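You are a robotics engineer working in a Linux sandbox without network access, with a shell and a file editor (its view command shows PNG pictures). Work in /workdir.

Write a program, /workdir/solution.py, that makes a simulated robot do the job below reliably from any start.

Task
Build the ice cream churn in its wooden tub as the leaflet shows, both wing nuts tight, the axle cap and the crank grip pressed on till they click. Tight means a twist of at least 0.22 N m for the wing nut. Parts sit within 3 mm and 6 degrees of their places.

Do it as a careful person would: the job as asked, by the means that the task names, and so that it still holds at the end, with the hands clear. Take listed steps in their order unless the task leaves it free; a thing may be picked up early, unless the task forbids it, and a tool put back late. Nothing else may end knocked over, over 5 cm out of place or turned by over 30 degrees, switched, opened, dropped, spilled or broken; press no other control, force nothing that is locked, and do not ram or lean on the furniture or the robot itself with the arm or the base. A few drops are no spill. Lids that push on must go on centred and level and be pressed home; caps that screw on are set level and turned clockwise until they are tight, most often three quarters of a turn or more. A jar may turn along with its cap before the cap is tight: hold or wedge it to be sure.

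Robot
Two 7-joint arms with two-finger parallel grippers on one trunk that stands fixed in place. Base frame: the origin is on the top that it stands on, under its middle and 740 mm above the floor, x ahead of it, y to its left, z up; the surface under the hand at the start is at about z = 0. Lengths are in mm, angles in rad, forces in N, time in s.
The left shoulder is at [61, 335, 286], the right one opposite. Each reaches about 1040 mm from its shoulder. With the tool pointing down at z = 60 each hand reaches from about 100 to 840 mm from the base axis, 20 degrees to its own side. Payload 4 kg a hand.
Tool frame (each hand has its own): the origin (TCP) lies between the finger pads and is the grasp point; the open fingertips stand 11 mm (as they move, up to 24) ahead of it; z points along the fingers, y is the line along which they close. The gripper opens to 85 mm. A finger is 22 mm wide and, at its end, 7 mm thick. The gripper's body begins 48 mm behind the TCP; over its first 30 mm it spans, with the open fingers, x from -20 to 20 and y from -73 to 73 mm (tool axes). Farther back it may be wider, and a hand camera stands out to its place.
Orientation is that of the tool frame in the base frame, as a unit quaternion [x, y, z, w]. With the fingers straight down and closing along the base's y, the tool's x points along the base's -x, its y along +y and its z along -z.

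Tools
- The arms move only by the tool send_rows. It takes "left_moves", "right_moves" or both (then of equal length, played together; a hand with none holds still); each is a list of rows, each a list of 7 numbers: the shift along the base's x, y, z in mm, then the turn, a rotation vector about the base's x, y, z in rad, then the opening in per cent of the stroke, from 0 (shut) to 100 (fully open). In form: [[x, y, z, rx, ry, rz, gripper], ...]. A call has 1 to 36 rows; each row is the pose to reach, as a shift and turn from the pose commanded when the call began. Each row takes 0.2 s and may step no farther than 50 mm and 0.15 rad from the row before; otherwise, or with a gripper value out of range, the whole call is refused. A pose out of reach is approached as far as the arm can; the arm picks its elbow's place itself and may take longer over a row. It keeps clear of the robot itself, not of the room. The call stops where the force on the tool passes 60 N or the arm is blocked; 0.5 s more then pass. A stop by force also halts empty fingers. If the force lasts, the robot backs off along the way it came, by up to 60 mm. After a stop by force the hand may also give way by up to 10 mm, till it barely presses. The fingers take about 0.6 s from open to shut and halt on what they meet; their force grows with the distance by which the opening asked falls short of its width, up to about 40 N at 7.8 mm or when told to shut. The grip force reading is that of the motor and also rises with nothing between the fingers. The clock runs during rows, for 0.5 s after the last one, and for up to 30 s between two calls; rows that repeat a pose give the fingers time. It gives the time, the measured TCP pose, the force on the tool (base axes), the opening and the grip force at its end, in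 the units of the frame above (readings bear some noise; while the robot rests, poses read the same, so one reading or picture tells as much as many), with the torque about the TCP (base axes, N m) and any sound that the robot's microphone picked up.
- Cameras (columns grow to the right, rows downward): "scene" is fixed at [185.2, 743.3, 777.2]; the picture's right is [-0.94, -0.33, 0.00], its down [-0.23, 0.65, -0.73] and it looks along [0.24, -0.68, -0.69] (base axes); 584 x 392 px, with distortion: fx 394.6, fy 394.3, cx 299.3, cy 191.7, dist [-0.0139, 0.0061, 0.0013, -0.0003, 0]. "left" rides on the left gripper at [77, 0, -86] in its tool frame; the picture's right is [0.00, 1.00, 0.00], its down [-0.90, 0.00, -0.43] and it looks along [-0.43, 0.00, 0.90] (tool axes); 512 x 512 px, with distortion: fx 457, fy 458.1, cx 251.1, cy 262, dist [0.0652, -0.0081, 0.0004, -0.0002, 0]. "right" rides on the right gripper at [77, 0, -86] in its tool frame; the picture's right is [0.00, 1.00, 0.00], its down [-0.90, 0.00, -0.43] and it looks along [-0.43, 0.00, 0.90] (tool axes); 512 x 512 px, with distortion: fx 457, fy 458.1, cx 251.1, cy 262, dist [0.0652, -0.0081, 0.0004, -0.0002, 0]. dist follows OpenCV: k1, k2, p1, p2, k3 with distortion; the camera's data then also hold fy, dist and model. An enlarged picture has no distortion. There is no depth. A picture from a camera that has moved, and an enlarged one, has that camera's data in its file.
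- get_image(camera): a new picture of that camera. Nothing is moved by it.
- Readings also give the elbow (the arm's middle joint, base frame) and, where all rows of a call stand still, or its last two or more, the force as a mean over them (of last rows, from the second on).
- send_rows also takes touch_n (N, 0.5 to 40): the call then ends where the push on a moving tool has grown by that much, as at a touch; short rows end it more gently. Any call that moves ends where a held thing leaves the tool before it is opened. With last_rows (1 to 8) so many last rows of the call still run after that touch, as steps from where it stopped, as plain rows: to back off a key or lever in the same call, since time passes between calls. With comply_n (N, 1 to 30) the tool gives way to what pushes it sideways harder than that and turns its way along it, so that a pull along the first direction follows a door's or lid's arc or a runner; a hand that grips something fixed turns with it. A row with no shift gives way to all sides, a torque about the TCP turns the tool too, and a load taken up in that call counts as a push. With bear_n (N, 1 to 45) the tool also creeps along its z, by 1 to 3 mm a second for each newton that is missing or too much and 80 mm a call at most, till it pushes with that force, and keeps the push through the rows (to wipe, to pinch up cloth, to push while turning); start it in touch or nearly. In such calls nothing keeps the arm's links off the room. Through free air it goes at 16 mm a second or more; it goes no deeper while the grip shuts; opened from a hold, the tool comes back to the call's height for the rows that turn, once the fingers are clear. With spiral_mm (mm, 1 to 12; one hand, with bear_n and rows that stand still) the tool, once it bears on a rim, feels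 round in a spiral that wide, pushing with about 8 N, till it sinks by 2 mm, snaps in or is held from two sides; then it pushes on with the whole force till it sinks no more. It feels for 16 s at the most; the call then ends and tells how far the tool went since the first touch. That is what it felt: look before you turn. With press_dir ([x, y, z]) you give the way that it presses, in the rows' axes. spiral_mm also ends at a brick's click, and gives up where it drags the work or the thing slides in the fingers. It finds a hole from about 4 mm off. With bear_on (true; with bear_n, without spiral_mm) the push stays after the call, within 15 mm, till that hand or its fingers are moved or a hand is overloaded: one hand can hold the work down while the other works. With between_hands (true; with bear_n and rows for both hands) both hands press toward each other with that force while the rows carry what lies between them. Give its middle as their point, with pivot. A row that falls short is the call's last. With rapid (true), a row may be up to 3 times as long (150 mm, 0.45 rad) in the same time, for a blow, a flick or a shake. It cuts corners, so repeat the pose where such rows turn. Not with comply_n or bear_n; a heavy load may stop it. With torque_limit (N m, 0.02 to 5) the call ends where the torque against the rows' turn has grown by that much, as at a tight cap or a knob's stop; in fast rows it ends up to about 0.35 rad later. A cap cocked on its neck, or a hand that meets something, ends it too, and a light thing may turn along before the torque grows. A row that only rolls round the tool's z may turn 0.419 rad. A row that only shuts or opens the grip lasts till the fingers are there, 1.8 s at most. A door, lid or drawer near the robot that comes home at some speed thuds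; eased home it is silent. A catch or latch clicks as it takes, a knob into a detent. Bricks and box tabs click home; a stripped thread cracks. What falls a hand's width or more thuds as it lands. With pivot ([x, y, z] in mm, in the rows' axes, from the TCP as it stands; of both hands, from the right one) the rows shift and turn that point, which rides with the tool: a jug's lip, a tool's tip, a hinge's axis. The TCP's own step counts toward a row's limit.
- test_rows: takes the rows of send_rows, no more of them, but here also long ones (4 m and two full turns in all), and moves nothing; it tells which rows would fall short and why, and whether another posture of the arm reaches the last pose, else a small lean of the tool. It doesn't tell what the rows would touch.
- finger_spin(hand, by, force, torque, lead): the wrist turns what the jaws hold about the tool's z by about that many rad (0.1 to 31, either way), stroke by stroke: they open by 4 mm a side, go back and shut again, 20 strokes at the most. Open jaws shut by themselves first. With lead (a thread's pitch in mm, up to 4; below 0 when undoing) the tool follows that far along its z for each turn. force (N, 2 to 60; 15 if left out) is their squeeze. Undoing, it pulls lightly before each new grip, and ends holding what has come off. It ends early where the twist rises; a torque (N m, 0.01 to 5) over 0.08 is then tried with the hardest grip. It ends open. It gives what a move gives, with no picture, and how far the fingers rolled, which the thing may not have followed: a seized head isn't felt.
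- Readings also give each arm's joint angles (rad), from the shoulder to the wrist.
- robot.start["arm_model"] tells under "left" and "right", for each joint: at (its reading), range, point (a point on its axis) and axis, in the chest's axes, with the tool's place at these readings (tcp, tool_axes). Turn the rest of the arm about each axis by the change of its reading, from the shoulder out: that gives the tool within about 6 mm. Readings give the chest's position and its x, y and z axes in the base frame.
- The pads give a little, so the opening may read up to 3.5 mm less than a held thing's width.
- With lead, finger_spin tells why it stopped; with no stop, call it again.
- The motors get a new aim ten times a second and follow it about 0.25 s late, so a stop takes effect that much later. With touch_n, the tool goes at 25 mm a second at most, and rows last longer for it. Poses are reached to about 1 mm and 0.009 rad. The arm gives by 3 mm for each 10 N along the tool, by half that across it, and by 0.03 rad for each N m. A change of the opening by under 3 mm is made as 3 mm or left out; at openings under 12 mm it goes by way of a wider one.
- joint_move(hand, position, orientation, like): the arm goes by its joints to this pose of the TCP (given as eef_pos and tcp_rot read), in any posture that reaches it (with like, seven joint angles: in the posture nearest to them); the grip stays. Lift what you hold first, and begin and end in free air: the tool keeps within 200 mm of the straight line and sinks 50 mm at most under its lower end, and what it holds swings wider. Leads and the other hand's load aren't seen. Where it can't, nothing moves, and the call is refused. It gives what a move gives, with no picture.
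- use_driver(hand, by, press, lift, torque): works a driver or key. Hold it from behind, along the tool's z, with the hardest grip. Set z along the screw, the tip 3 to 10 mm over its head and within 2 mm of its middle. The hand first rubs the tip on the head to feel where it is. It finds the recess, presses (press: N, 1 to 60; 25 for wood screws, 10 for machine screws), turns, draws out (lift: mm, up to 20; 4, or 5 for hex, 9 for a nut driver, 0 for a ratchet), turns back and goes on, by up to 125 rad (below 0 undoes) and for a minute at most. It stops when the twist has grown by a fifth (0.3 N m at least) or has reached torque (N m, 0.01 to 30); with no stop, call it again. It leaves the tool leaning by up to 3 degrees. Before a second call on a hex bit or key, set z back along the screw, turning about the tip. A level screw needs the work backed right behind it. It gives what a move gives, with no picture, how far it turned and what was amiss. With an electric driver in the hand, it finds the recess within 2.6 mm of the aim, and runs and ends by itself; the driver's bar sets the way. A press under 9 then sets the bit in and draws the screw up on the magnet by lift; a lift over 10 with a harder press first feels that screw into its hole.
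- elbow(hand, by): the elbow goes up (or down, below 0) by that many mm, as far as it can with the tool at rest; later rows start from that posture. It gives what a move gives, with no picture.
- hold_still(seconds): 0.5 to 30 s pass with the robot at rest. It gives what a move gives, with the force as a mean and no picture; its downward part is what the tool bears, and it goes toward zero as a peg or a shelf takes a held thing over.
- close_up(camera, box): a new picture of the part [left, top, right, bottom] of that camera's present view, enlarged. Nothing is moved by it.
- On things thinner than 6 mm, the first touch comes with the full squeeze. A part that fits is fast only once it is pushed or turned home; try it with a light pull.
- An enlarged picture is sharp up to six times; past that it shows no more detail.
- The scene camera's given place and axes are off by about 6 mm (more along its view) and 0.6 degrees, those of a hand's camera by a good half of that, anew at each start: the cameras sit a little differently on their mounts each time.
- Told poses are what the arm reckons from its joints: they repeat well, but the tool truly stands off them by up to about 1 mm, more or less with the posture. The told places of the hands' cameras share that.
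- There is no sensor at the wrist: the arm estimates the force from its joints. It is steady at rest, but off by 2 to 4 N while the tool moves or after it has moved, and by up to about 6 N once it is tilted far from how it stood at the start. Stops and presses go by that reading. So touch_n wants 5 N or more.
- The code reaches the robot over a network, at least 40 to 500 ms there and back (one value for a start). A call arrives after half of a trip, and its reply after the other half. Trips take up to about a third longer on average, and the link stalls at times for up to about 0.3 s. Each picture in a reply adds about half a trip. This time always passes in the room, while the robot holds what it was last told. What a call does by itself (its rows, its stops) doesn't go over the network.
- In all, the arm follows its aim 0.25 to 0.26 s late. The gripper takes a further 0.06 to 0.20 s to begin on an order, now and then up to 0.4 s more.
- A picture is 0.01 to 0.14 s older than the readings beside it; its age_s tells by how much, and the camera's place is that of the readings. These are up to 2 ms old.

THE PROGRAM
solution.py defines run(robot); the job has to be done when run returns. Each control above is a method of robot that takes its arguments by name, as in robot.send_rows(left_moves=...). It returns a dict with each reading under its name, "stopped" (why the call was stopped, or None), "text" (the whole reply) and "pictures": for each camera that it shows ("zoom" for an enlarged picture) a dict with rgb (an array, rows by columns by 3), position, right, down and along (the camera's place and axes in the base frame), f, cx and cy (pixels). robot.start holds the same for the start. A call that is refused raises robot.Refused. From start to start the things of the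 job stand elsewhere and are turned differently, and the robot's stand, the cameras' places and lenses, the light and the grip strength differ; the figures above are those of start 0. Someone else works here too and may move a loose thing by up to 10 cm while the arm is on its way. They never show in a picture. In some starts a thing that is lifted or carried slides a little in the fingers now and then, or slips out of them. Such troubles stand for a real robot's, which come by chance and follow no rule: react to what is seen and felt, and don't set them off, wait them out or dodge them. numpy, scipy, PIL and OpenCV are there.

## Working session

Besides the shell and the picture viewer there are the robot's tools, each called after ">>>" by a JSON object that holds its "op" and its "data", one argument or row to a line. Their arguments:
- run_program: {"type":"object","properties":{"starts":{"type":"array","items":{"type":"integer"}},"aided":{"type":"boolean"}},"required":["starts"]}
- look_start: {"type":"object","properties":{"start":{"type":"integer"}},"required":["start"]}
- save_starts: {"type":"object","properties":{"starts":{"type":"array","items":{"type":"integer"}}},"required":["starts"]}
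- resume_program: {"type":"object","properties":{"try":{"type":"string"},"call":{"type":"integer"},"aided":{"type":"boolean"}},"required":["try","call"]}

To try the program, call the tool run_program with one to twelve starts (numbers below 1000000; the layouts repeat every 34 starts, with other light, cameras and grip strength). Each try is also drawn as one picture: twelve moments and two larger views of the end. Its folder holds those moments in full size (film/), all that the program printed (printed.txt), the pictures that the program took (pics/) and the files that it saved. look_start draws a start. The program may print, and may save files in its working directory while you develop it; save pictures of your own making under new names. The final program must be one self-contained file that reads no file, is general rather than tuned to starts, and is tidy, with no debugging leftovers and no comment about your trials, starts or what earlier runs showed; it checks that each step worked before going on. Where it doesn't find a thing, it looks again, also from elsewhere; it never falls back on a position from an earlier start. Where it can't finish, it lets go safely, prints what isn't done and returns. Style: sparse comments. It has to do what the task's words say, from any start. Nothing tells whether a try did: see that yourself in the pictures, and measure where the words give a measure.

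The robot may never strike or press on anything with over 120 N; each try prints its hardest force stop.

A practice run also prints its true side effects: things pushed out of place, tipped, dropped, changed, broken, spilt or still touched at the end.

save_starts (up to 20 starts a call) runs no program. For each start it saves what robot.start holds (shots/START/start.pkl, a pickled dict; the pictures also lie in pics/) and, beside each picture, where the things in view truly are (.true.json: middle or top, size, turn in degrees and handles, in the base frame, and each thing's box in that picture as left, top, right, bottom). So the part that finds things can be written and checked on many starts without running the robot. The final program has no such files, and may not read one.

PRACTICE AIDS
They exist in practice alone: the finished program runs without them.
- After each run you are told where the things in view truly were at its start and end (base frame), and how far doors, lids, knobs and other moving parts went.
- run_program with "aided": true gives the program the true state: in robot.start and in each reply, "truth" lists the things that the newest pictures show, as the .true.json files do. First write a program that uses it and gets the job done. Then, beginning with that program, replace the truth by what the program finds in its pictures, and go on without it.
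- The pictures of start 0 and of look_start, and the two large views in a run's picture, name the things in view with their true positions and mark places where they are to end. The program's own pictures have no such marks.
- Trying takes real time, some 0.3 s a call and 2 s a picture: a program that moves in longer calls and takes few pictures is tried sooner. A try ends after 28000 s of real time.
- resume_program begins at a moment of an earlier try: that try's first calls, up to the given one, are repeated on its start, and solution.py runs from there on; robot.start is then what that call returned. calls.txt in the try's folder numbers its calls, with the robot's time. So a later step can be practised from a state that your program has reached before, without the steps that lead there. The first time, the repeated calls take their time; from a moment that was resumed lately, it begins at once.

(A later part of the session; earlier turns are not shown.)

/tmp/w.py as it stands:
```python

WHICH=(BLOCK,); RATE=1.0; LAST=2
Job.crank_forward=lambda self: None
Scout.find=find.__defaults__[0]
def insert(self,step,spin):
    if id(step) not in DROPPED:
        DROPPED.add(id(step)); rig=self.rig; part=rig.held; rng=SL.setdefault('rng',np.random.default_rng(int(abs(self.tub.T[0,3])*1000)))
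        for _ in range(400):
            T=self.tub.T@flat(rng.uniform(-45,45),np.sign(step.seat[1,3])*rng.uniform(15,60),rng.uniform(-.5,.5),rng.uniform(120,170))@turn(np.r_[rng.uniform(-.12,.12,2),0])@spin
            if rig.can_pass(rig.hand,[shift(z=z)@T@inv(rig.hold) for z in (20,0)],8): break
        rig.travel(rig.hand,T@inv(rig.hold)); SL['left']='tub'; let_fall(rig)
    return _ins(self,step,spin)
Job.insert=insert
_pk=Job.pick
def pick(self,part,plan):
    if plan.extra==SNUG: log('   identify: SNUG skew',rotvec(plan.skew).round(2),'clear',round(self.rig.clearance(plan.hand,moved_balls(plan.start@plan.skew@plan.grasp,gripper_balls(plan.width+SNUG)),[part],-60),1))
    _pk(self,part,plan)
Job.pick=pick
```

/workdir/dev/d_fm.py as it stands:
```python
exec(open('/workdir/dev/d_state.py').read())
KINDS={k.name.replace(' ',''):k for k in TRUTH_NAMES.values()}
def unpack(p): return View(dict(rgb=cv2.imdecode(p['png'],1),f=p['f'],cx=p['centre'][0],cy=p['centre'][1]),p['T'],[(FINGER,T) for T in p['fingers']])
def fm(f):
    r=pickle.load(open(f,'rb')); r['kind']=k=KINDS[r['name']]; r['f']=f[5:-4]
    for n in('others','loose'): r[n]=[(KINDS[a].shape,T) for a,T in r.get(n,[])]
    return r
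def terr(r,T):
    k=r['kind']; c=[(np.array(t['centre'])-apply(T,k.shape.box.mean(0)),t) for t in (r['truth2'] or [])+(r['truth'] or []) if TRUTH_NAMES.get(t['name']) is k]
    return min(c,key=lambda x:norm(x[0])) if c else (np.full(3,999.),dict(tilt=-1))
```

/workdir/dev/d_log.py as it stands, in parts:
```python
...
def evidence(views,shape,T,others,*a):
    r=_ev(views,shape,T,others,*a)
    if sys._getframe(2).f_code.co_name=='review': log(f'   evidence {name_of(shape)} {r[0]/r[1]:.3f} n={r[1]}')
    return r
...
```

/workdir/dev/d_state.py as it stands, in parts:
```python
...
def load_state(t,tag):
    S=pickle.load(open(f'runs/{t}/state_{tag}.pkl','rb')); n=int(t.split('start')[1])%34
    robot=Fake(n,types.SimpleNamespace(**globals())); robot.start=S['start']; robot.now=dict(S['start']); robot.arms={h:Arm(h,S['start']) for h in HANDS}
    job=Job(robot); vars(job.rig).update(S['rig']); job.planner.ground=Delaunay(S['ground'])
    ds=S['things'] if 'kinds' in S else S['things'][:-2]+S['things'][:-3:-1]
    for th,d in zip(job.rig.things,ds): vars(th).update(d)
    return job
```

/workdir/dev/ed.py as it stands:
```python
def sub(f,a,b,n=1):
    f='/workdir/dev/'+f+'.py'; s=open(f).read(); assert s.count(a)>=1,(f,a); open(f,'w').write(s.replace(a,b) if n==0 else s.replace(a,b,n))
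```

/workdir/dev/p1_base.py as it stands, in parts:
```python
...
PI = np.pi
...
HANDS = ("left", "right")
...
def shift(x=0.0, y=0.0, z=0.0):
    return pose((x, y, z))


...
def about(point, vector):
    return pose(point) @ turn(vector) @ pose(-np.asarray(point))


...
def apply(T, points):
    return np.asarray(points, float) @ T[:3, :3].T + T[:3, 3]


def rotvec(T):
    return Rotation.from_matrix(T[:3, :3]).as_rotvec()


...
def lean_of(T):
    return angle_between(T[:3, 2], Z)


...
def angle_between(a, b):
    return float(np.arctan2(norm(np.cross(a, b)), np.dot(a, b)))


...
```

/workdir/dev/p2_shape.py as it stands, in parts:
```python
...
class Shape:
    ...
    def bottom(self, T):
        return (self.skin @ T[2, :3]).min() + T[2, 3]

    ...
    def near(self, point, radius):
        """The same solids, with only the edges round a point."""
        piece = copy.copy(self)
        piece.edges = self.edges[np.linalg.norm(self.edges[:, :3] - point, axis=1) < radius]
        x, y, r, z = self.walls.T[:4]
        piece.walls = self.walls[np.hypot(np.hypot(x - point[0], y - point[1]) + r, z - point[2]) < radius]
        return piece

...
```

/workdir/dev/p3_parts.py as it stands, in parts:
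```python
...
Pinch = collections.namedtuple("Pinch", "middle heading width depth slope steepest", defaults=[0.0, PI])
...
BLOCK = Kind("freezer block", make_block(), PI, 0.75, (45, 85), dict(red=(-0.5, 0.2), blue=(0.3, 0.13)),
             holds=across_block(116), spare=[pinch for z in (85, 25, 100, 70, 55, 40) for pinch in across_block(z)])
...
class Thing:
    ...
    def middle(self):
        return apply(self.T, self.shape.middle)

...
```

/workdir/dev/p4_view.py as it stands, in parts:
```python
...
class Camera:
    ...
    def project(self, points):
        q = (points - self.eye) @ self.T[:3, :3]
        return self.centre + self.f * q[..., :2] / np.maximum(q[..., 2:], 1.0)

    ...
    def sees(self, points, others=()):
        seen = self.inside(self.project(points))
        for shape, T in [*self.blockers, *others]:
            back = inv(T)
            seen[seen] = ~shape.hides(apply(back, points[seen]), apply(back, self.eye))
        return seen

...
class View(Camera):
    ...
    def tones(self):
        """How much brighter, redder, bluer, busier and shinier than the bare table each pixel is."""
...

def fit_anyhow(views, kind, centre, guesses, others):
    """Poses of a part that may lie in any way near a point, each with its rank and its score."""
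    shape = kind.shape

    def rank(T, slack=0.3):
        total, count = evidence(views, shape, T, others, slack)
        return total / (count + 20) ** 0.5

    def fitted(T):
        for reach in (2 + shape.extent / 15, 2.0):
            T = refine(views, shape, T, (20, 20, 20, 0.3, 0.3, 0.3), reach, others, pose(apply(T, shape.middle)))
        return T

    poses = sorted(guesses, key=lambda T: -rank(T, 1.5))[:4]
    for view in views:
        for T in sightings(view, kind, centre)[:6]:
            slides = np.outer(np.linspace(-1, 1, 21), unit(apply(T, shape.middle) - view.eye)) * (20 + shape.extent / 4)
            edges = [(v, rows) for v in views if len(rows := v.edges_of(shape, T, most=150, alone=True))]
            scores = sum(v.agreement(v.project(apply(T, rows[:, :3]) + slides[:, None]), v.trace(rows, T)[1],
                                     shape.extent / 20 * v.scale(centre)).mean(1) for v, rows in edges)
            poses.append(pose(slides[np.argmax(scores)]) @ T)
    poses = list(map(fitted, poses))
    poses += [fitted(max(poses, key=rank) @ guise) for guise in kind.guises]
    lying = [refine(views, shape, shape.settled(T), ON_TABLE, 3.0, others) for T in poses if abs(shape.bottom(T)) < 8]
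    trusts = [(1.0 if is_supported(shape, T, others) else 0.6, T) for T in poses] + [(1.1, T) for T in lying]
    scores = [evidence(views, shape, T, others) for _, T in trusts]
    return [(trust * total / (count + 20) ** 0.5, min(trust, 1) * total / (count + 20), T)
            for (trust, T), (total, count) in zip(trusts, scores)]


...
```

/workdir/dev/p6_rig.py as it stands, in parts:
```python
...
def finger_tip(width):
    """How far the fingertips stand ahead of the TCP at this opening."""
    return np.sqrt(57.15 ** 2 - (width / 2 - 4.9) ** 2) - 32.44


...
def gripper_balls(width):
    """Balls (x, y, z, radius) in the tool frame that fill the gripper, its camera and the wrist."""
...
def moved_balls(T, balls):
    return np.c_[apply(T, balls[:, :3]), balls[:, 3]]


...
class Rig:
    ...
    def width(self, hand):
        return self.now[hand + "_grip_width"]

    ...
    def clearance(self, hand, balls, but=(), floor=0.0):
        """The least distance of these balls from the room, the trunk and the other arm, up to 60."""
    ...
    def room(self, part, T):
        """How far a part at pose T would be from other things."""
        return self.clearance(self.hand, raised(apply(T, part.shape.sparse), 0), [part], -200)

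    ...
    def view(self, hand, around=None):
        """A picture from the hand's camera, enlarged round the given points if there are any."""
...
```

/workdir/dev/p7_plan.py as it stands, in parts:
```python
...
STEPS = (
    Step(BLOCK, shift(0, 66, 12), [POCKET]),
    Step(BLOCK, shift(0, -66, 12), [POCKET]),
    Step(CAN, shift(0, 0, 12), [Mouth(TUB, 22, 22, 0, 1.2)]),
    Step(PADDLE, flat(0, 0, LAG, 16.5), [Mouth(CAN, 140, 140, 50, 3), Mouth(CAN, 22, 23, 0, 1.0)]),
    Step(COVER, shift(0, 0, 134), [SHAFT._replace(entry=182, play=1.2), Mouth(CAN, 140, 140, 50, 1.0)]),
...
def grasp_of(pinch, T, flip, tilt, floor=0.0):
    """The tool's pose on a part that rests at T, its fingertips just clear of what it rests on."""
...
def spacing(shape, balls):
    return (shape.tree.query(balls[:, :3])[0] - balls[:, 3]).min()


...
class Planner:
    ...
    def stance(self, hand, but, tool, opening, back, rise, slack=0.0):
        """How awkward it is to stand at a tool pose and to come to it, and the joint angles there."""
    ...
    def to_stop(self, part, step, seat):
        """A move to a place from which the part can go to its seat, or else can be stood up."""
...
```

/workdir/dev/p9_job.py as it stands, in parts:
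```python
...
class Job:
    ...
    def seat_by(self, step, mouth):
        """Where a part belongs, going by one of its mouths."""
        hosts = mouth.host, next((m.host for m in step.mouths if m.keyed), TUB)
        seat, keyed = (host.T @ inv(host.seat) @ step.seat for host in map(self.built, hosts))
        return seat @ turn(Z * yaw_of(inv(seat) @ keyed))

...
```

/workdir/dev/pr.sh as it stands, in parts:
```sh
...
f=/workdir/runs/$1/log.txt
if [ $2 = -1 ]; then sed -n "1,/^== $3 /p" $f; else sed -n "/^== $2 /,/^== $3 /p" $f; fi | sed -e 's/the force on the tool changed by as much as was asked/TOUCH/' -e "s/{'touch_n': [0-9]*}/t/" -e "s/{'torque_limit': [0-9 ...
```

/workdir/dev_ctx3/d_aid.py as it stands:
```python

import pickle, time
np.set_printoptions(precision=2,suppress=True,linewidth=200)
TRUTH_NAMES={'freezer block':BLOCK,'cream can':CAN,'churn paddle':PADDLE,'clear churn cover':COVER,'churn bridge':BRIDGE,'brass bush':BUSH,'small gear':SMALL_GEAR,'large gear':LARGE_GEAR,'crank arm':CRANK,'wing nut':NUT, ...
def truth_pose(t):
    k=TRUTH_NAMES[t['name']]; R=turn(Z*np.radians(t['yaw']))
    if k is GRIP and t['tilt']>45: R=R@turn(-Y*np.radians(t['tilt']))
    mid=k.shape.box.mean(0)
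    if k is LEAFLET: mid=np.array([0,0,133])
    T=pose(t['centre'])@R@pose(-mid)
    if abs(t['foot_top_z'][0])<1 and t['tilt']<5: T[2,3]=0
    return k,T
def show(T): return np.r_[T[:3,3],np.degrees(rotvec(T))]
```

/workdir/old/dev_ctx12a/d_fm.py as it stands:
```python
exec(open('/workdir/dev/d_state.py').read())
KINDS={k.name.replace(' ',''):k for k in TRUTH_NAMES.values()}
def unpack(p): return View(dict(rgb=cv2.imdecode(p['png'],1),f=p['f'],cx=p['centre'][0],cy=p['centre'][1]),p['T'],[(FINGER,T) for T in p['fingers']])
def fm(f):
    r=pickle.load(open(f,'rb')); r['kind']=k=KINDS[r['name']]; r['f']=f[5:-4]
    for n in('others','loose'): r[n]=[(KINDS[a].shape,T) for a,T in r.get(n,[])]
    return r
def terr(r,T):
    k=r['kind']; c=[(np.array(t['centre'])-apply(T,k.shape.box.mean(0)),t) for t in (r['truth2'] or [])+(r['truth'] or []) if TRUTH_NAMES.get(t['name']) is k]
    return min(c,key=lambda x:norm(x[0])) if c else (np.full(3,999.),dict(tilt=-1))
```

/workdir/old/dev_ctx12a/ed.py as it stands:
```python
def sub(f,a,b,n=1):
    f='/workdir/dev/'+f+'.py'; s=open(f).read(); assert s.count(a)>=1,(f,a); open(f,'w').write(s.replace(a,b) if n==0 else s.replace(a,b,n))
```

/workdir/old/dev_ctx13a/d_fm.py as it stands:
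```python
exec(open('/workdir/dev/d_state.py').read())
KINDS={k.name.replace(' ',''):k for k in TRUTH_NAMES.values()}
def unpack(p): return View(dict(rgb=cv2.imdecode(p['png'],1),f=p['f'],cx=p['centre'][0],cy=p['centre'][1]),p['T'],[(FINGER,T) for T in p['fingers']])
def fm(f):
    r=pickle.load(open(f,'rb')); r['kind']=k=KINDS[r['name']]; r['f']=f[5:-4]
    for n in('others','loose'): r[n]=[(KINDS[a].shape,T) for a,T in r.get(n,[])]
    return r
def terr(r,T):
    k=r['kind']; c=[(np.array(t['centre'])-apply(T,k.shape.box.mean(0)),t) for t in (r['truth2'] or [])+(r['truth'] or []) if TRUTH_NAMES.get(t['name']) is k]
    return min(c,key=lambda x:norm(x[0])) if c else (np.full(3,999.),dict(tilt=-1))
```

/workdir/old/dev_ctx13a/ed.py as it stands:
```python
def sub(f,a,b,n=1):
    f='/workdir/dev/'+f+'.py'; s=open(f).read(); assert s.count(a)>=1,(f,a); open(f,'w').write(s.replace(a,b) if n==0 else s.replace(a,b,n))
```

```bash
cd /workdir/dev; cat > /tmp/e.py <<'E'
from ed import sub
sub('p4_view','''def fit_anyhow(views, kind, centre, guesses, others):''','''def righted_block(views, T, others):
    """A block looks much the same end for end; its lettering and its cap tell which end is its top."""
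    def likeness(P):
        total, count = evidence(views, BLOCK.shape.near(130 * Z, 8.5), P, others, 0.6)
        points = apply(P, np.mgrid[-18:19:2, -11.3:12:22.6, 84:108:1.5].reshape(3, -1).T)
        seen = [(view, view.sees(points, [(BLOCK.shape, P), *others])) for view in views]
        busy = np.concatenate([view.pick(view.tones["busy"], view.project(points)[None])[0, mask] for view, mask in seen])
        return (total - 0.35 * count) / 100 + (abs(P[2, 2]) < 0.9) * busy.sum() / (len(busy) + 20)

    return max((T, T @ about(62 * Z, X * PI)), key=likeness)


def fit_anyhow(views, kind, centre, guesses, others):''')
sub('p4_view','''    poses = list(map(fitted, poses))
''','''    poses = list(map(fitted, poses))
    if kind is BLOCK:
        poses = [fitted(righted_block(views, T, others)) for T in poses]
''')
E
PYTHONPATH=. python3 /tmp/e.py; cd ..; cat > /tmp/b.py <<'E'
exec(open('/workdir/dev/d_fm.py').read())
for f in '034_start27/fm044 035_start0/fm092 035_start31/fm131 035_start31/fm142 035_start33/fm124 035_start33/fm130 043_start13/fm048 044_start0/fm059 044_start17/fm058 044_start5/fm045 044_start6/fm064 044_start6/fm071 044_start6/fm094 039_start8/fm051 034_start28/fm040 044_start5/fm052'.split():
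    r=fm(f'runs/{f}.pkl'); views=[unpack(p) for p in r['close']]; t0=time.time()
    fits=sorted(fit_anyhow(views,BLOCK,r['seed'],r['guesses'],r['others']),key=lambda f:-f[0]); T=fits[0][2]
    d,t=terr(r,T); opp=[round(float(x[0]),1) for x in fits if x[2][:3,2]@T[:3,2]<0][:1]
    print(f,d.round(1),t['tilt'],round(np.degrees(lean_of(T))),round(fits[0][0],1),opp,round(time.time()-t0),flush=True)
E
python3 /tmp/b.py > /tmp/b.out 2>&1 &
cat > /tmp/a.py <<'E'
exec(open('/workdir/dev/d_fm.py').read())
for t,f in (('044_start17','fm056'),('044_start5','fm043')):
    r=fm(f'runs/{t}/{f}.pkl'); job=load_state(t,0); rig=job.rig
    last=r['last']
    blocks=[p for p in job.scout.parts if p.kind is BLOCK]
    part=blocks[0]; part.T=T=r['F']; print(np.round(inv(job.tub.T)@T,2)[:3], 'room',rig.room(part,T),'bottom',BLOCK.shape.bottom(T))
    rng=np.random.default_rng(0); res=[]
    for _ in range(30000):
        pin=Pinch((0,0,rng.uniform(8,118)),0,48,rng.uniform(3,9)); flip=rng.choice([0,PI]); tilt=rng.uniform(-2.6,2.6)
        g=grasp_of(pin,T,flip,tilt,BLOCK.shape.bottom(T)); ask=rng.uniform(-1,1,3)*(.35,0,.45)
        sk=g@about(Z*(finger_tip(48)-8),ask)@inv(g)
        if (T@sk@g)[2,2]<-.6 and fits(BLOCK.shape,pin,g):
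            for ex in (6,10,16):
                b=moved_balls(sk@g,gripper_balls(48+ex))
                if spacing(BLOCK.shape,b)>1.0:
                    bb=moved_balls(T,b); c=rig.clearance('left',bb,[part],-60); res.append((round(c,1),round(pin.middle[2]),round(pin.depth,1),round(tilt,2),ask.round(2).tolist(),ex,T@sk@g)); break
    res.sort(key=lambda x:-x[0])
    for x in res[:6]: print(x[:6],[job.planner.stance(h,[part],x[6],48+x[5],45,30,10) is not None for h in HANDS])
    print('small skew',[x[:6] for x in res if abs(x[4][0])<.15 and abs(x[4][2])<.25][:2])
E
python3 /tmp/a.py; wait; cat /tmp/b.out
```

```text
[[-0.68  0.04 -0.73 37.29]
 [ 0.45 -0.76 -0.47  4.6 ]
 [-0.57 -0.65  0.5  32.4 ]] room 0.9367903885697328 bottom 12.395954795957053
(np.float64(7.7), 26, 8.0, 0.98, [-0.34, -0.0, -0.0], 16) [True, False]
(np.float64(7.3), 12, 8.0, 1.0, [-0.31, 0.0, -0.26], 16) [True, True]
(np.float64(6.8), 38, 4.6, 0.91, [-0.34, -0.0, 0.22], 10) [True, False]
(np.float64(6.8), 27, 8.3, -0.9, [0.32, -0.0, 0.1], 10) [True, True]
(np.float64(6.5), 28, 3.5, -0.99, [0.35, -0.0, 0.11], 10) [True, True]
(np.float64(6.4), 89, 5.4, 1.53, [-0.33, 0.0, 0.12], 10) [True, False]
small skew [(np.float64(-4.1), 117, 7.9, -0.31, [0.08, -0.0, -0.01], 6), (np.float64(-4.3), 110, 8.6, 0.23, [-0.03, 0.0, -0.17], 10)]
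[[-0.09 -0.19 -0.98 44.45]
 [ 0.91  0.39 -0.16 15.93]
 [ 0.41 -0.9   0.14 30.97]] room 1.02522864586081 bottom 12.009951405540878
(np.float64(0.8), 94, 8.7, -1.55, [-0.34, 0.0, 0.22], 10) [True, True]
(np.float64(0.8), 103, 6.3, -1.75, [-0.31, -0.0, 0.29], 16) [True, True]
(np.float64(-0.3), 107, 8.5, -1.88, [-0.32, 0.0, 0.27], 10) [True, True]
(np.float64(-0.4), 104, 7.6, -1.8, [-0.29, 0.0, 0.27], 10) [True, True]
(np.float64(-1.4), 110, 4.5, -1.86, [-0.24, 0.0, 0.2], 10) [True, True]
(np.float64(-1.6), 105, 8.0, 1.86, [0.25, -0.0, 0.34], 16) [True, True]
small skew [(np.float64(-6.1), 13, 5.1, 1.18, [0.12, 0.0, 0.09], 6), (np.float64(-6.2), 16, 8.8, -1.13, [-0.13, 0.0, -0.0], 6)]
034_start27/fm044 [ 1.8  0.7 -0. ] 90 90 12.9 [4.6] 20
035_start0/fm092 [0.  3.4 3. ] 82 82 19.1 [3.0] 24
035_start31/fm131 [-0.1  1.7  1.2] 0 0 8.1 [5.1] 19
035_start31/fm142 [-1.8  2.6 10. ] 90 90 12.9 [11.9] 19
035_start33/fm124 [-0.3  1.   2.3] 83 83 18.4 [8.9] 24
035_start33/fm130 [-0.1  0.9  2.1] 83 82 18.1 [8.8] 24
043_start13/fm048 [-0.6  0.7 -2.5] 55 55 15.6 [7.2] 23
044_start0/fm059 [0.4 1.4 0.4] 41 41 17.3 [10.8] 23
044_start17/fm058 [ 0.2  1.4 -1.9] 60 61 17.3 [6.1] 23
044_start5/fm045 [-1.3  0.3  0.2] 83 82 19.1 [10.7] 23
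044_start6/fm064 [-0.3 -0.  -1.7] 73 73 17.4 [5.2] 22
044_start6/fm071 [ 0.2 -0.1  0. ] 90 90 19.1 [] 17
044_start6/fm094 [0.1 0.4 2.3] 180 180 12.9 [1.5] 23
039_start8/fm051 [ 0.9 -1.1  0.5] 0 0 18.4 [6.2] 19
034_start28/fm040 [-0.   1.2 -0.3] 0 1 9.4 [6.9] 14
044_start5/fm052 [-0.2  0.8 -0.1] 58 57 17.7 [12.8] 24
```

```bash
cd /workdir; for t in 044_start6 044_start5; do grep -A14 "SNUG" runs/$t/log.txt | sed -e 's/the force on the tool changed by as much as was asked/TOUCH/' | cut -c1-210; echo; done
```

```text
   identify: SNUG skew [-0.   0.1  0.1] clear 6.8
  plan freezer block left cost=-23.7 w=48 tilt=8/36 from [ 357. -232.   16.  -13.  -34.  129.] to [ 382.  -13.    0.   -0.    2. -180.] cpu=65
247 #113 approach l [0.0, 0.0, 0.0, 0.0]  tcp=[ 303.2  328.8 1048.2] F=[-0.2, -1.5, -1.8] w=58.3  
   [47] locate_approach freezerblock d=[ 0.4  0.7  0.  -0.  -0.   0.9] sc=0.73>0.80/135 at [ 357.8 -231.5   16.4  -12.3  -34.3  130. ] true-est=[-0.2 -0.3  0.2] yaw=136.0 tilt=29
       rel=1.07
262 #118 approach l [30.0, 19.7, -73.2, 0.0]  tcp=[ 346.2 -236.3  105.5] F=[-0.1, 1.2, 0.1] w=58.3  
   [48] approach freezerblock d=[ 0.3 -0.2  2.4 -0.  -0.  -0.7] sc=0.69>0.81/107 at [ 358.1 -231.7   18.8  -12.5  -34.2  129.4] true-est=[-0.2 -0.4 -2.2] yaw=136.0 tilt=29
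265 #120 approach l [-1.1, -7.2, -41.7, -0.0] {'touch_n': 12} tcp=[ 345.4 -243.5   63.3] F=[0.3, -1.1, 2.2] w=58.3  
267 #121 pick l [0.0, 0.0, 0.0, 0.0]  tcp=[ 345.3 -243.    65. ] F=[0.4, -0.4, 4.5] w=49.2  
269 #122 lift_clear l [0.2, 0.2, 30.7, -0.0] {'touch_n': 20} part=[ 360.4 -234.7   47.7] F=[0.7, 0.1, -1.2] w=49.2  
   [49] measure_hold freezerblock d=[-1.4 -0.   0.4  0.7 -0.3 -1. ] sc=0.52>0.87/75 at [ 358.8 -235.2   47.4  -19.4  -31.1  133.8] true-est=[ 0.3  1.  -0.9] yaw=135.0 tilt=30
275 #124 swing l  J part=[ 292.5 -101.3  453.1] F=[-0.4, 0.8, -0.8] w=49.2  
277 #125 swing l  J part=[381.8 -11.9 450.4] F=[0.9, 0.7, -2.3] w=49.2  
283 #126 swing l  J part=[382.2 -12.4  30.3] F=[1.4, 0.0, -1.9] w=49.2  
   [50] measure_hold freezerblock d=[-0.1 -0.1 -0.5  0.1  0.2 -0.2] sc=0.88>0.89/74 at [382.1 -12.1  30.7   0.5  -2.2 179.8] true-est=[-0.5  0.7 -1.2] yaw=178.0 tilt=3
--
   identify: SNUG skew [0.   0.11 0.04] clear 1.0
  plan freezer block left cost=4.8 w=48 tilt=8/7 from [ 283. -178.   60.  -66.  105.  -81.] to [325. -46.  17. -83.  48. -46.] cpu=129
489 #206 approach l [0.0, 0.0, 0.0, 0.0]  tcp=[ 404.6 -186.4  398.5] F=[1.0, -0.1, -0.5] w=58.3  
   [65] locate_approach freezerblock d=[ 0.4 -0.1  0.  -0.  -0.   0.2] sc=0.81>0.88/70 at [ 283.7 -177.7   60.3  -66.1  104.7  -80.9] true-est=[-5.9  3.   0. ] yaw=-120.0 tilt=73
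       rel=0.78
494 #209 approach l [27.2, -26.0, -72.8, 0.0]  tcp=[ 312.3 -190.2  106.4] F=[0.4, 0.9, 2.1] w=58.3  
   [66] approach freezerblock d=[ 0.3 -0.1  0.8 -0.  -0.  -0.4] sc=0.76>0.81/104 at [ 284.  -177.7   61.1  -65.8  105.   -81.2] true-est=[-6.   3.4 -0.8] yaw=-120.0 tilt=73
497 #211 approach l [-5.8, 0.3, -41.3, -0.0] {'touch_n': 12} tcp=[ 307.8 -190.7   67.3] F=[2.1, -0.9, 5.1] w=58.1  
499 #212 pick l [0.0, 0.0, 0.0, 0.0]  tcp=[ 306.1 -189.5   65.5] F=[0.4, 1.2, 2.6] w=50.9  
504 #213 lift_clear l [-0.0, 0.2, 110.1, -0.0] {'touch_n': 20} part=[ 284.1 -173.9  168.3] F=[0.2, 0.4, 0.2] w=49.2  
   [67] measure_hold freezerblock d=[ 1.8 -0.1  2.4  0.6 -1.5 -2.7] sc=0.44>0.91/102 at [ 284.7 -176.1  166.4  -61.8  109.5  -81.8] true-est=[-5.   3.2  2. ] yaw=-124.0 tilt=70
507 #215 swing l  J part=[ 286.  -175.   214.2] F=[0.1, -0.6, -0.7] w=49.2  
512 #216 swing l  J part=[325.4 -46.  207.3] F=[-1.2, -0.9, -1.1] w=48.0  
514 #217 swing l  J part=[324.6 -45.5  47.1] F=[-0.2, 1.0, -1.0] w=48.0  
   [68] measure_hold freezerblock d=[ 0.3 -0.1  0.1  0.2 -6.1  2.3] sc=0.67>0.93/104 at [324.6 -44.3  49.6 -87.3  53.7 -45.1] true-est=[-6.  -2.7  2.3] yaw=-62.0 tilt=81

   identify: SNUG skew [-0.   -0.14 -0.19] clear 0.9
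  plan freezer block left cost=14.9 w=48 tilt=16/64 from [509.  55.  23.  55.   3.  20.] to [375. 188.   1.   5.  -1. -30.] cpu=161
386 #177 approach l [0.0, 0.0, 0.0, 0.0]  tcp=[587.5  61.3 391.9] F=[-0.4, 2.0, -1.5] w=58.3  
   [53] locate_approach freezerblock d=[ 4.5 -8.   0.  -0.   0.  -1.5] sc=0.63>0.73/126 at [513.1  47.4  23.   55.4   2.4  18.4] true-est=[-0.7 -2.9  4.6] yaw=14.0 tilt=58
       rel=0.98
392 #180 approach l [9.3, -67.9, -55.6, -0.0]  tcp=[531.7 -33.3 142.3] F=[0.2, 2.1, -1.3] w=58.3  
   [54] approach freezerblock d=[ 0.1 -0.4  0.3  0.   0.  -0.3] sc=0.59>0.67/158 at [513.3  47.   23.4  55.4   2.3  18.2] true-est=[-0.6 -2.5  4.2] yaw=14.0 tilt=58
395 #182 approach l [1.5, -10.1, -40.9, -0.0] {'touch_n': 12} tcp=[532.5 -42.8 100.8] F=[0.9, 2.7, -3.6] w=58.3  
396 #183 pick l [0.0, 0.0, 0.0, 0.0]  tcp=[532.3 -44.3 101.7] F=[-2.2, -1.6, -3.2] w=50.8  
400 #184 lift_clear l [-0.3, -0.7, 80.2, -0.0] {'touch_n': 20} part=[528.7  48.7 104.3] F=[0.9, 1.3, -3.8] w=48.9  
   [55] measure_hold freezerblock d=[  0.9   0.1   8.1   0.6 -38.3   2.3] sc=0.39>0.54/55 at [530.4  62.9 169.4  93.7   0.    2.8] true-est=[ -2.5  -6.5 -25.2] yaw=5.0 tilt=51
!! TROUBLE Trouble there is no place for the freezer block ['build', 'advance', 'put_down']
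403 #186 lift_clear l [0.1, 0.2, 30.1, -0.0] {'touch_n': 20} part=[530.1  62.9 199. ] F=[-1.7, 1.3, -4.4] w=48.9  
408 #187 swing l  J part=[ 462.3 -177.2  148.8] F=[0.6, 1.3, -4.6] w=48.1  
410 #188 swing l  J part=[ 463.5 -177.1   56.6] F=[1.3, 0.9, 2.2] w=48.1  
```

```bash
cd /workdir/dev; cat > /tmp/e.py <<'E'
from ed import sub
sub('p7_plan','''random.uniform(-1, 1, 3) * (0.15, 0, 0.25)''','''random.uniform(-1, 1, 3) * (0.38, 0, 0.3)''')
sub('p7_plan','''for k in random.integers(len(ways), size=40000):''','''for k in random.integers(len(ways), size=80000):''')
sub('p9_job','''rig.width(hand) < plan.width + 4:''','''rig.width(hand) < plan.width + 2 + plan.slack:''')
E
PYTHONPATH=. python3 /tmp/e.py; cd ..; cat > /tmp/a.py <<'E'
exec(open('/workdir/dev/d_fm.py').read())
def test(job,part,name,step):
    rig=job.rig; t0=time.time()
    p=job.planner.to_stop(part,step,job.seat_by(step,step.mouths[0]))
    if p:
        tool=p.start@p.skew@p.grasp
        c=[rig.clearance(p.hand,moved_balls(tool@shift(z=-b),gripper_balls(p.width+p.extra)),[part],-60) for b in (0,15,30,45)]
        print(name,p.hand,p.width,p.extra,'skew',rotvec(p.skew).round(2),'clear',np.round(c,1),'tilt',round(np.degrees(angle_between(tool[:3,2],-Z))),'at',apply(p.grasp,Z*15).round(),'goal lean',round(np.degrees(lean_of(p.goals[0]))),round(time.time()-t0),flush=True)
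    else: print(name,None,round(time.time()-t0),flush=True)
for t,f,k in (('044_start17','fm056',0),('044_start5','fm043',0),('043_start13','fm050',1),('044_start6','fm064',1)):
    r=fm(f'runs/{t}/{f}.pkl'); job=load_state(t,k)
    part=[p for p in job.scout.parts if p.kind is BLOCK and p.seat is None][0]; part.T=r['F']; test(job,part,t,STEPS[k])
E
python3 /tmp/a.py; dev/build.sh dev/d_aid.py dev/d_log.py dev/d_slip.py /tmp/w.py
```

```text
044_start17 left 48 10 skew [-0.   -0.13 -0.31] clear [ 7.5  8.9 12.9 18.1] tilt 17 at [ 0.  2. 23.] goal lean 2 27
044_start5 right 48 10 skew [0.   0.16 0.37] clear [ 3.2  6.6  8.7 13.7] tilt 12 at [ -0.   3. 100.] goal lean 93 24
043_start13 left 48 10 skew [-0.   -0.08  0.08] clear [ 6.6  7.2 14.5 22.5] tilt 2 at [ 0. -2. 69.] goal lean 2 28
044_start6 left 48 10 skew [0.   0.16 0.01] clear [ 1.5  4.4  6.7 11.8] tilt 10 at [ 0.  3. 25.] goal lean 91 23
2732 solution.py
```

>>> {"op": "run_program", "data": {
  "starts": [17,5,6,2,19,8,11,25],
  "aided": true
}}

```text
start 17: the program ran to its end; ended at 573 s after 273 calls; force stops 0; side effects: none; picture: runs/045_start17/film.png
truly, at the start (base frame, mm): freezer block middle [317.0, 245.0, 66.0], turned -97.0 degrees; freezer block middle [178.0, 84.0, 66.0], turned 131.0 degrees; cream can middle [530.0, -337.0, 64.0], turned 167.0 degrees; churn paddle middle [671.0, 160.0, 86.0], turned 89.0 degrees; clear churn cover middle [481.0, 129.0, 11.0], turned -121.0 degrees; churn bridge middle [916.0, 66.0, 26.0], turned 28.0 degrees; brass bush middle [273.0, -62.0, 9.0], turned -83.0 degrees; small gear middle [547.0, -211.0, 5.0], turned 55.0 degrees; large gear middle [985.0, -88.0, 11.0], turned 39.0 degrees; crank arm middle [872.0,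 -75.0, 15.0], turned -88.0 degrees; wing nut middle [650.0, 77.0, 9.0], turned 27.0 degrees; wing nut middle [723.0, -212.0, 9.0], turned -121.0 degrees; axle cap middle [668.0, -224.0, 8.0], turned -52.0 degrees; wooden crank grip middle [744.0, -339.0, 12.0], turned -116.0 degrees; churn tub middle [600.0, -55.0, 90.0], turned 0.0 degrees; leaflet middle [619.0, 334.0, 133.0], turned -1.0 degrees
truly, at the end (base frame, mm): freezer block middle [577.0, 1.0, 78.0], turned -180.0 degrees; freezer block middle [577.0, -131.0, 78.0], turned -180.0 degrees; cream can middle [530.0, -337.0, 64.0], turned 167.0 degrees; churn paddle middle [671.0, 160.0, 86.0], turned 89.0 degrees; clear churn cover middle [481.0, 129.0, 11.0], turned -121.0 degrees; churn bridge middle [916.0, 66.0, 26.0], turned 28.0 degrees; brass bush middle [273.0, -62.0, 9.0], turned -83.0 degrees; small gear middle [547.0, -211.0, 5.0], turned 55.0 degrees; large gear middle [985.0, -88.0, 11.0], turned 39.0 degrees; crank arm middle [872.0, -75.0, 15.0], turned -88.0 degrees; wing nut middle [650.0, 77.0, 9.0], turned 27.0 degrees; wing nut middle [723.0, -212.0, 9.0], turned -121.0 degrees; axle cap middle [668.0, -224.0, 8.0], turned -52.0 degrees; wooden crank grip middle [744.0, -339.0, 12.0], turned -116.0 degrees
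done

start 5: the program ran to its end; ended at 781 s after 384 calls; force stops 0; side effects: none; picture: runs/045_start5/film.png
truly, at the start (base frame, mm): freezer block middle [764.0, -225.0, 66.0], turned -178.0 degrees; freezer block middle [564.0, -219.0, 66.0], turned -25.0 degrees; cream can middle [792.0, -67.0, 64.0], turned 174.0 degrees; churn paddle middle [354.0, -15.0, 86.0], turned -175.0 degrees; clear churn cover middle [950.0, 63.0, 11.0], turned -130.0 degrees; churn bridge middle [242.0, -236.0, 26.0], turned -175.0 degrees; brass bush middle [681.0, -167.0, 9.0], turned -169.0 degrees; small gear middle [741.0, 44.0, 5.0], turned 50.0 degrees; large gear middle [237.0, 52.0, 11.0], turned -147.0 degrees; crank arm middle [240.0, 248.0, 15.0], turned 117.0 degrees; wing nut middle [693.0, -227.0, 9.0], turned 88.0 degrees; wing nut middle [227.0, -135.0, 9.0], turned -104.0 degrees; axle cap middle [353.0, 66.0, 8.0], turned -121.0 degrees; wooden crank grip middle [133.0, -12.0, 12.0], turned -100.0 degrees; churn tub middle [550.0, 5.0, 90.0], turned -180.0 degrees; leaflet middle [578.0, -384.0, 133.0], turned 179.0 degrees
truly, at the end (base frame, mm): freezer block middle [551.0, -62.0, 78.0], turned 0.0 degrees; freezer block middle [498.0, 29.0, 87.0], turned -23.0 degrees; cream can middle [792.0, -67.0, 64.0], turned 174.0 degrees; churn paddle middle [354.0, -15.0, 86.0], turned -175.0 degrees; clear churn cover middle [950.0, 63.0, 11.0], turned -130.0 degrees; churn bridge middle [242.0, -236.0, 26.0], turned -175.0 degrees; brass bush middle [681.0, -167.0, 9.0], turned -169.0 degrees; small gear middle [741.0, 44.0, 5.0], turned 50.0 degrees; wing nut middle [693.0, -227.0, 9.0], turned 88.0 degrees; wing nut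 middle [227.0, -135.0, 9.0], turned -104.0 degrees; axle cap middle [353.0, 66.0, 8.0], turned -121.0 degrees; wooden crank grip middle [133.0, -12.0, 12.0], turned -100.0 degrees
Trouble: [487s] not found: freezer block.
Trouble: [626s] not found: freezer block.
Trouble: [769s] not found: freezer block.
FAILED freezer block
done

start 6: the program ran to its end; ended at 959 s after 374 calls; force stops 0; side effects: none; picture: runs/045_start6/film.png
truly, at the start (base frame, mm): freezer block middle [105.0, 149.0, 66.0], turned -179.0 degrees; freezer block middle [161.0, 219.0, 66.0], turned 80.0 degrees; cream can middle [214.0, -44.0, 64.0], turned -56.0 degrees; churn paddle middle [511.0, -97.0, 86.0], turned 5.0 degrees; clear churn cover middle [81.0, -120.0, 11.0], turned -54.0 degrees; churn bridge middle [672.0, -337.0, 26.0], turned -68.0 degrees; brass bush middle [319.0, 107.0, 9.0], turned -148.0 degrees; small gear middle [194.0, -266.0, 5.0], turned 165.0 degrees; large gear middle [574.0, -475.0, 11.0], turned -14.0 degrees; crank arm middle [328.0, -477.0, 15.0], turned -140.0 degrees; wing nut middle [157.0, 93.0, 9.0], turned 102.0 degrees; axle cap middle [315.0, -585.0, 8.0], turned 90.0 degrees; wooden crank grip middle [491.0, -400.0, 12.0], turned -31.0 degrees; leaflet middle [548.0, 123.0, 133.0], turned -43.0 degrees; churn tub middle [350.0, -216.0, 90.0], turned -45.0 degrees
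truly, at the end (base frame, mm): freezer block middle [397.0, -169.0, 78.0], turned -45.0 degrees; freezer block middle [304.0, -262.0, 78.0], turned -45.0 degrees; cream can middle [214.0, -44.0, 64.0], turned -56.0 degrees; churn paddle middle [511.0, -97.0, 86.0], turned 5.0 degrees; clear churn cover middle [81.0, -120.0, 11.0], turned -54.0 degrees; churn bridge middle [672.0, -337.0, 26.0], turned -68.0 degrees; brass bush middle [319.0, 107.0, 9.0], turned -148.0 degrees; small gear middle [194.0, -266.0, 5.0], turned 165.0 degrees; large gear middle [574.0, -475.0, 11.0], turned -14.0 degrees; wing nut middle [157.0, 93.0, 9.0], turned 102.0 degrees; axle cap middle [315.0, -585.0, 8.0], turned 90.0 degrees; wooden crank grip middle [491.0, -400.0, 12.0], turned -31.0 degrees
Trouble: [283s] there is no place for the freezer block.
Trouble: [336s] the fingers missed the freezer block.
Trouble: [748s] the freezer block left the fingers.
done

start 2: the program ran to its end; ended at 675 s after 306 calls; force stops 0; side effects: none; picture: runs/045_start2/film.png
truly, at the start (base frame, mm): freezer block middle [237.0, 223.0, 66.0], turned -135.0 degrees; freezer block middle [538.0, 265.0, 66.0], turned 172.0 degrees; cream can middle [488.0, 144.0, 64.0], turned 0.0 degrees; churn paddle middle [288.0, -155.0, 86.0], turned -67.0 degrees; clear churn cover middle [219.0, 359.0, 11.0], turned 178.0 degrees; churn bridge middle [511.0, -290.0, 26.0], turned -88.0 degrees; brass bush middle [354.0, 273.0, 9.0], turned 154.0 degrees; small gear middle [328.0, 372.0, 5.0], turned -15.0 degrees; large gear middle [133.0, -241.0, 11.0], turned -98.0 degrees; crank arm middle [403.0, -248.0, 15.0], turned -89.0 degrees; wing nut middle [413.0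, 287.0, 9.0], turned -54.0 degrees; wing nut middle [100.0, 195.0, 9.0], turned -142.0 degrees; axle cap middle [53.0, -94.0, 8.0], turned -99.0 degrees; wooden crank grip middle [301.0, -300.0, 12.0], turned 72.0 degrees; churn tub middle [295.0, 50.0, 90.0], turned -90.0 degrees; leaflet middle [697.0, 66.0, 133.0], turned -90.0 degrees
truly, at the end (base frame, mm): freezer block middle [230.0, 51.0, 78.0], turned -90.0 degrees; freezer block middle [362.0, 51.0, 78.0], turned -90.0 degrees; cream can middle [488.0, 144.0, 64.0], turned 0.0 degrees; churn paddle middle [288.0, -155.0, 86.0], turned -67.0 degrees; clear churn cover middle [219.0, 359.0, 11.0], turned 178.0 degrees; churn bridge middle [511.0, -290.0, 26.0], turned -88.0 degrees; brass bush middle [354.0, 273.0, 9.0], turned 154.0 degrees; small gear middle [328.0, 372.0, 5.0], turned -15.0 degrees; large gear middle [133.0, -241.0, 11.0], turned -98.0 degrees; crank arm middle [403.0, -248.0, 15.0], turned -89.0 degrees; wing nut middle [413.0, 287.0, 9.0], turned -54.0 degrees; wing nut middle [100.0, 195.0, 9.0], turned -142.0 degrees; axle cap middle [53.0, -94.0, 8.0], turned -99.0 degrees; wooden crank grip middle [301.0, -300.0, 12.0], turned 72.0 degrees
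Trouble: [372s] the freezer block left the fingers.
done

start 19: the program ran to its end; ended at 527 s after 253 calls; force stops 0; side effects: none; picture: runs/045_start19/film.png
truly, at the start (base frame, mm): freezer block middle [453.0, 121.0, 66.0], turned -14.0 degrees; freezer block middle [234.0, 163.0, 66.0], turned -1.0 degrees; cream can middle [420.0, -185.0, 64.0], turned 106.0 degrees; churn paddle middle [659.0, -189.0, 86.0], turned -171.0 degrees; clear churn cover middle [350.0, 9.0, 11.0], turned -9.0 degrees; churn bridge middle [843.0, 150.0, 26.0], turned -174.0 degrees; brass bush middle [378.0, 123.0, 9.0], turned 144.0 degrees; small gear middle [202.0, -37.0, 5.0], turned -151.0 degrees; large gear middle [732.0, 15.0, 11.0], turned -2.0 degrees; crank arm middle [582.0, 193.0, 15.0], turned 71.0 degrees; wing nut middle [424.0, 202.0, 9.0], turned 121.0 degrees; wing nut middle [876.0, -121.0, 9.0], turned -64.0 degrees; axle cap middle [677.0, 222.0, 8.0], turned 58.0 degrees; wooden crank grip middle [836.0, -20.0, 12.0], turned 36.0 degrees; leaflet middle [550.0, 399.0, 133.0], turned 0.0 degrees; churn tub middle [550.0, -5.0, 90.0], turned 0.0 degrees
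truly, at the end (base frame, mm): freezer block middle [552.0, 62.0, 78.0], turned -2.0 degrees; freezer block middle [548.0, -68.0, 78.0], turned -2.0 degrees; cream can middle [420.0, -185.0, 64.0], turned 106.0 degrees; churn paddle middle [659.0, -189.0, 86.0], turned -171.0 degrees; clear churn cover middle [350.0, 9.0, 11.0], turned -9.0 degrees; churn bridge middle [843.0, 150.0, 26.0], turned -174.0 degrees; brass bush middle [378.0, 123.0, 9.0], turned 144.0 degrees; small gear middle [202.0, -37.0, 5.0], turned -151.0 degrees; large gear middle [732.0, 15.0, 11.0], turned -2.0 degrees; crank arm middle [582.0, 193.0, 15.0], turned 71.0 degrees; wing nut middle [424.0, 202.0, 9.0], turned 121.0 degrees; wing nut middle [876.0, -121.0, 9.0], turned -64.0 degrees; axle cap middle [677.0, 222.0, 8.0], turned 58.0 degrees; wooden crank grip middle [836.0, -20.0, 12.0], turned 36.0 degrees
done

start 8: the program ran to its end; ended at 1068 s after 363 calls; force stops 0; side effects: none; picture: runs/045_start8/film.png
truly, at the start (base frame, mm): freezer block middle [735.0, -161.0, 66.0], turned 90.0 degrees; freezer block middle [947.0, -267.0, 66.0], turned 39.0 degrees; cream can middle [580.0, -180.0, 64.0], turned 14.0 degrees; churn paddle middle [277.0, 169.0, 86.0], turned 111.0 degrees; clear churn cover middle [797.0, -49.0, 11.0], turned -98.0 degrees; churn bridge middle [192.0, -163.0, 26.0], turned 122.0 degrees; brass bush middle [716.0, 51.0, 9.0], turned 135.0 degrees; small gear middle [793.0, -221.0, 5.0], turned 51.0 degrees; large gear middle [358.0, -10.0, 11.0], turned -41.0 degrees; crank arm middle [452.0, -224.0, 15.0], turned 4.0 degrees; wing nut middle [465.0, 179.0, 9.0], turned 105.0 degrees; wing nut middle [437.0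, -160.0, 9.0], turned -108.0 degrees; axle cap middle [484.0, -126.0, 8.0], turned -91.0 degrees; wooden crank grip middle [323.0, -97.0, 12.0], turned 125.0 degrees; leaflet middle [509.0, -394.0, 133.0], turned -177.0 degrees; churn tub middle [550.0, 5.0, 90.0], turned -180.0 degrees
truly, at the end (base frame, mm): freezer block middle [532.0, 25.0, 40.0], turned -112.0 degrees; freezer block middle [540.0, -15.0, 44.0], turned -91.0 degrees; cream can middle [580.0, -180.0, 64.0], turned 14.0 degrees; churn paddle middle [277.0, 169.0, 86.0], turned 111.0 degrees; clear churn cover middle [797.0, -49.0, 11.0], turned -98.0 degrees; churn bridge middle [192.0, -163.0, 26.0], turned 122.0 degrees; brass bush middle [716.0, 51.0, 9.0], turned 135.0 degrees; small gear middle [793.0, -221.0, 5.0], turned 51.0 degrees; large gear middle [358.0, -10.0, 11.0], turned -41.0 degrees; crank arm middle [452.0, -224.0, 15.0], turned 4.0 degrees; wing nut middle [465.0, 179.0, 9.0], turned 105.0 degrees; wing nut middle [437.0, -160.0, 9.0], turned -108.0 degrees; axle cap middle [484.0, -126.0, 8.0], turned -91.0 degrees; wooden crank grip middle [323.0, -97.0, 12.0], turned 125.0 degrees
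Trouble: [238s] the fingers met something at the freezer block.
Trouble: [313s] the hand fell short of the freezer block.
Trouble: [365s] the freezer block needs another grasp.
Trouble: [415s] the hand fell short of the freezer block.
Trouble: [469s] the fingers met something at the freezer block.
Trouble: [544s] the fingers met something at the freezer block.
FAILED freezer block
Trouble: [873s] the freezer block is not where it was.
Trouble: [910s] the freezer block can't be taken from where it is.
Trouble: [967s] the freezer block can't be taken from where it is.
Trouble: [1025s] the freezer block can't be taken from where it is.
FAILED freezer block
done

start 11: the program ran to its end; ended at 979 s after 429 calls; force stops 0; side effects: none; picture: runs/045_start11/film.png
truly, at the start (base frame, mm): freezer block middle [467.0, 135.0, 66.0], turned -108.0 degrees; freezer block middle [466.0, 250.0, 66.0], turned 130.0 degrees; cream can middle [336.0, 262.0, 64.0], turned -64.0 degrees; churn paddle middle [321.0, -170.0, 86.0], turned -76.0 degrees; clear churn cover middle [310.0, 425.0, 11.0], turned -141.0 degrees; churn bridge middle [427.0, -128.0, 26.0], turned -92.0 degrees; brass bush middle [143.0, 326.0, 9.0], turned 16.0 degrees; small gear middle [97.0, 28.0, 5.0], turned 47.0 degrees; large gear middle [549.0, -210.0, 11.0], turned 9.0 degrees; crank arm middle [513.0, -42.0, 15.0], turned -80.0 degrees; wing nut middle [121.0, 242.0, 9.0], turned -21.0 degrees; wing nut middle [91.0, -83.0, 9.0], turned -73.0 degrees; churn tub middle [295.0, 50.0, 90.0], turned -90.0 degrees; leaflet middle [699.0, 50.0, 133.0], turned -90.0 degrees
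truly, at the end (base frame, mm): freezer block middle [224.0, 55.0, 78.0], turned 87.0 degrees; freezer block middle [356.0, 49.0, 78.0], turned 88.0 degrees; cream can middle [336.0, 262.0, 64.0], turned -64.0 degrees; churn paddle middle [321.0, -170.0, 86.0], turned -76.0 degrees; churn bridge middle [427.0, -128.0, 26.0], turned -92.0 degrees; brass bush middle [142.0, 327.0, 9.0], turned 16.0 degrees; small gear middle [97.0, 28.0, 5.0], turned 47.0 degrees; large gear middle [549.0, -210.0, 11.0], turned 9.0 degrees; crank arm middle [513.0, -42.0, 15.0], turned -80.0 degrees; wing nut middle [314.0, 208.0, 8.0], turned 121.0 degrees; wing nut middle [91.0, -83.0, 9.0], turned -73.0 degrees; wooden crank grip middle [298.0, -296.0, 12.0], turned 148.0 degrees
Trouble: [201s] the fingers met something at the freezer block.
Trouble: [490s] the freezer block left the fingers.
done

start 25: the program ran to its end; ended at 677 s after 296 calls; force stops 0; side effects: none; picture: runs/045_start25/film.png
truly, at the start (base frame, mm): freezer block middle [419.0, 1.0, 66.0], turned -166.0 degrees; freezer block middle [389.0, 144.0, 66.0], turned -89.0 degrees; cream can middle [197.0, 33.0, 64.0], turned 128.0 degrees; churn paddle middle [659.0, -289.0, 86.0], turned 71.0 degrees; clear churn cover middle [213.0, 249.0, 11.0], turned -75.0 degrees; churn bridge middle [688.0, -168.0, 26.0], turned -53.0 degrees; brass bush middle [108.0, -19.0, 9.0], turned 43.0 degrees; small gear middle [162.0, -74.0, 5.0], turned 13.0 degrees; large gear middle [487.0, -511.0, 11.0], turned -12.0 degrees; crank arm middle [484.0, -277.0, 15.0], turned 144.0 degrees; wing nut middle [129.0, -162.0, 9.0], turned -161.0 degrees; wing nut middle [454.0, -379.0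, 9.0], turned -140.0 degrees; axle cap middle [593.0, -388.0, 8.0], turned -10.0 degrees; wooden crank grip middle [506.0, -101.0, 12.0], turned -132.0 degrees; leaflet middle [654.0, 110.0, 133.0], turned -41.0 degrees; churn tub middle [350.0, -145.0, 90.0], turned -45.0 degrees
truly, at the end (base frame, mm): freezer block middle [304.0, -192.0, 78.0], turned 135.0 degrees; freezer block middle [397.0, -99.0, 78.0], turned -44.0 degrees; cream can middle [197.0, 33.0, 64.0], turned 128.0 degrees; churn paddle middle [659.0, -289.0, 86.0], turned 71.0 degrees; clear churn cover middle [213.0, 249.0, 11.0], turned -75.0 degrees; churn bridge middle [688.0, -168.0, 26.0], turned -53.0 degrees; brass bush middle [108.0, -19.0, 9.0], turned 43.0 degrees; small gear middle [162.0, -74.0, 5.0], turned 13.0 degrees; large gear middle [487.0, -511.0, 11.0], turned -12.0 degrees; crank arm middle [484.0, -277.0, 15.0], turned 144.0 degrees; wing nut middle [129.0, -162.0, 9.0], turned -161.0 degrees; wing nut middle [454.0, -379.0, 9.0], turned -140.0 degrees; axle cap middle [593.0, -388.0, 8.0], turned -10.0 degrees; wooden crank grip middle [506.0, -101.0, 12.0], turned -132.0 degrees
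Trouble: [414s] the hand fell short of the freezer block.
done
```

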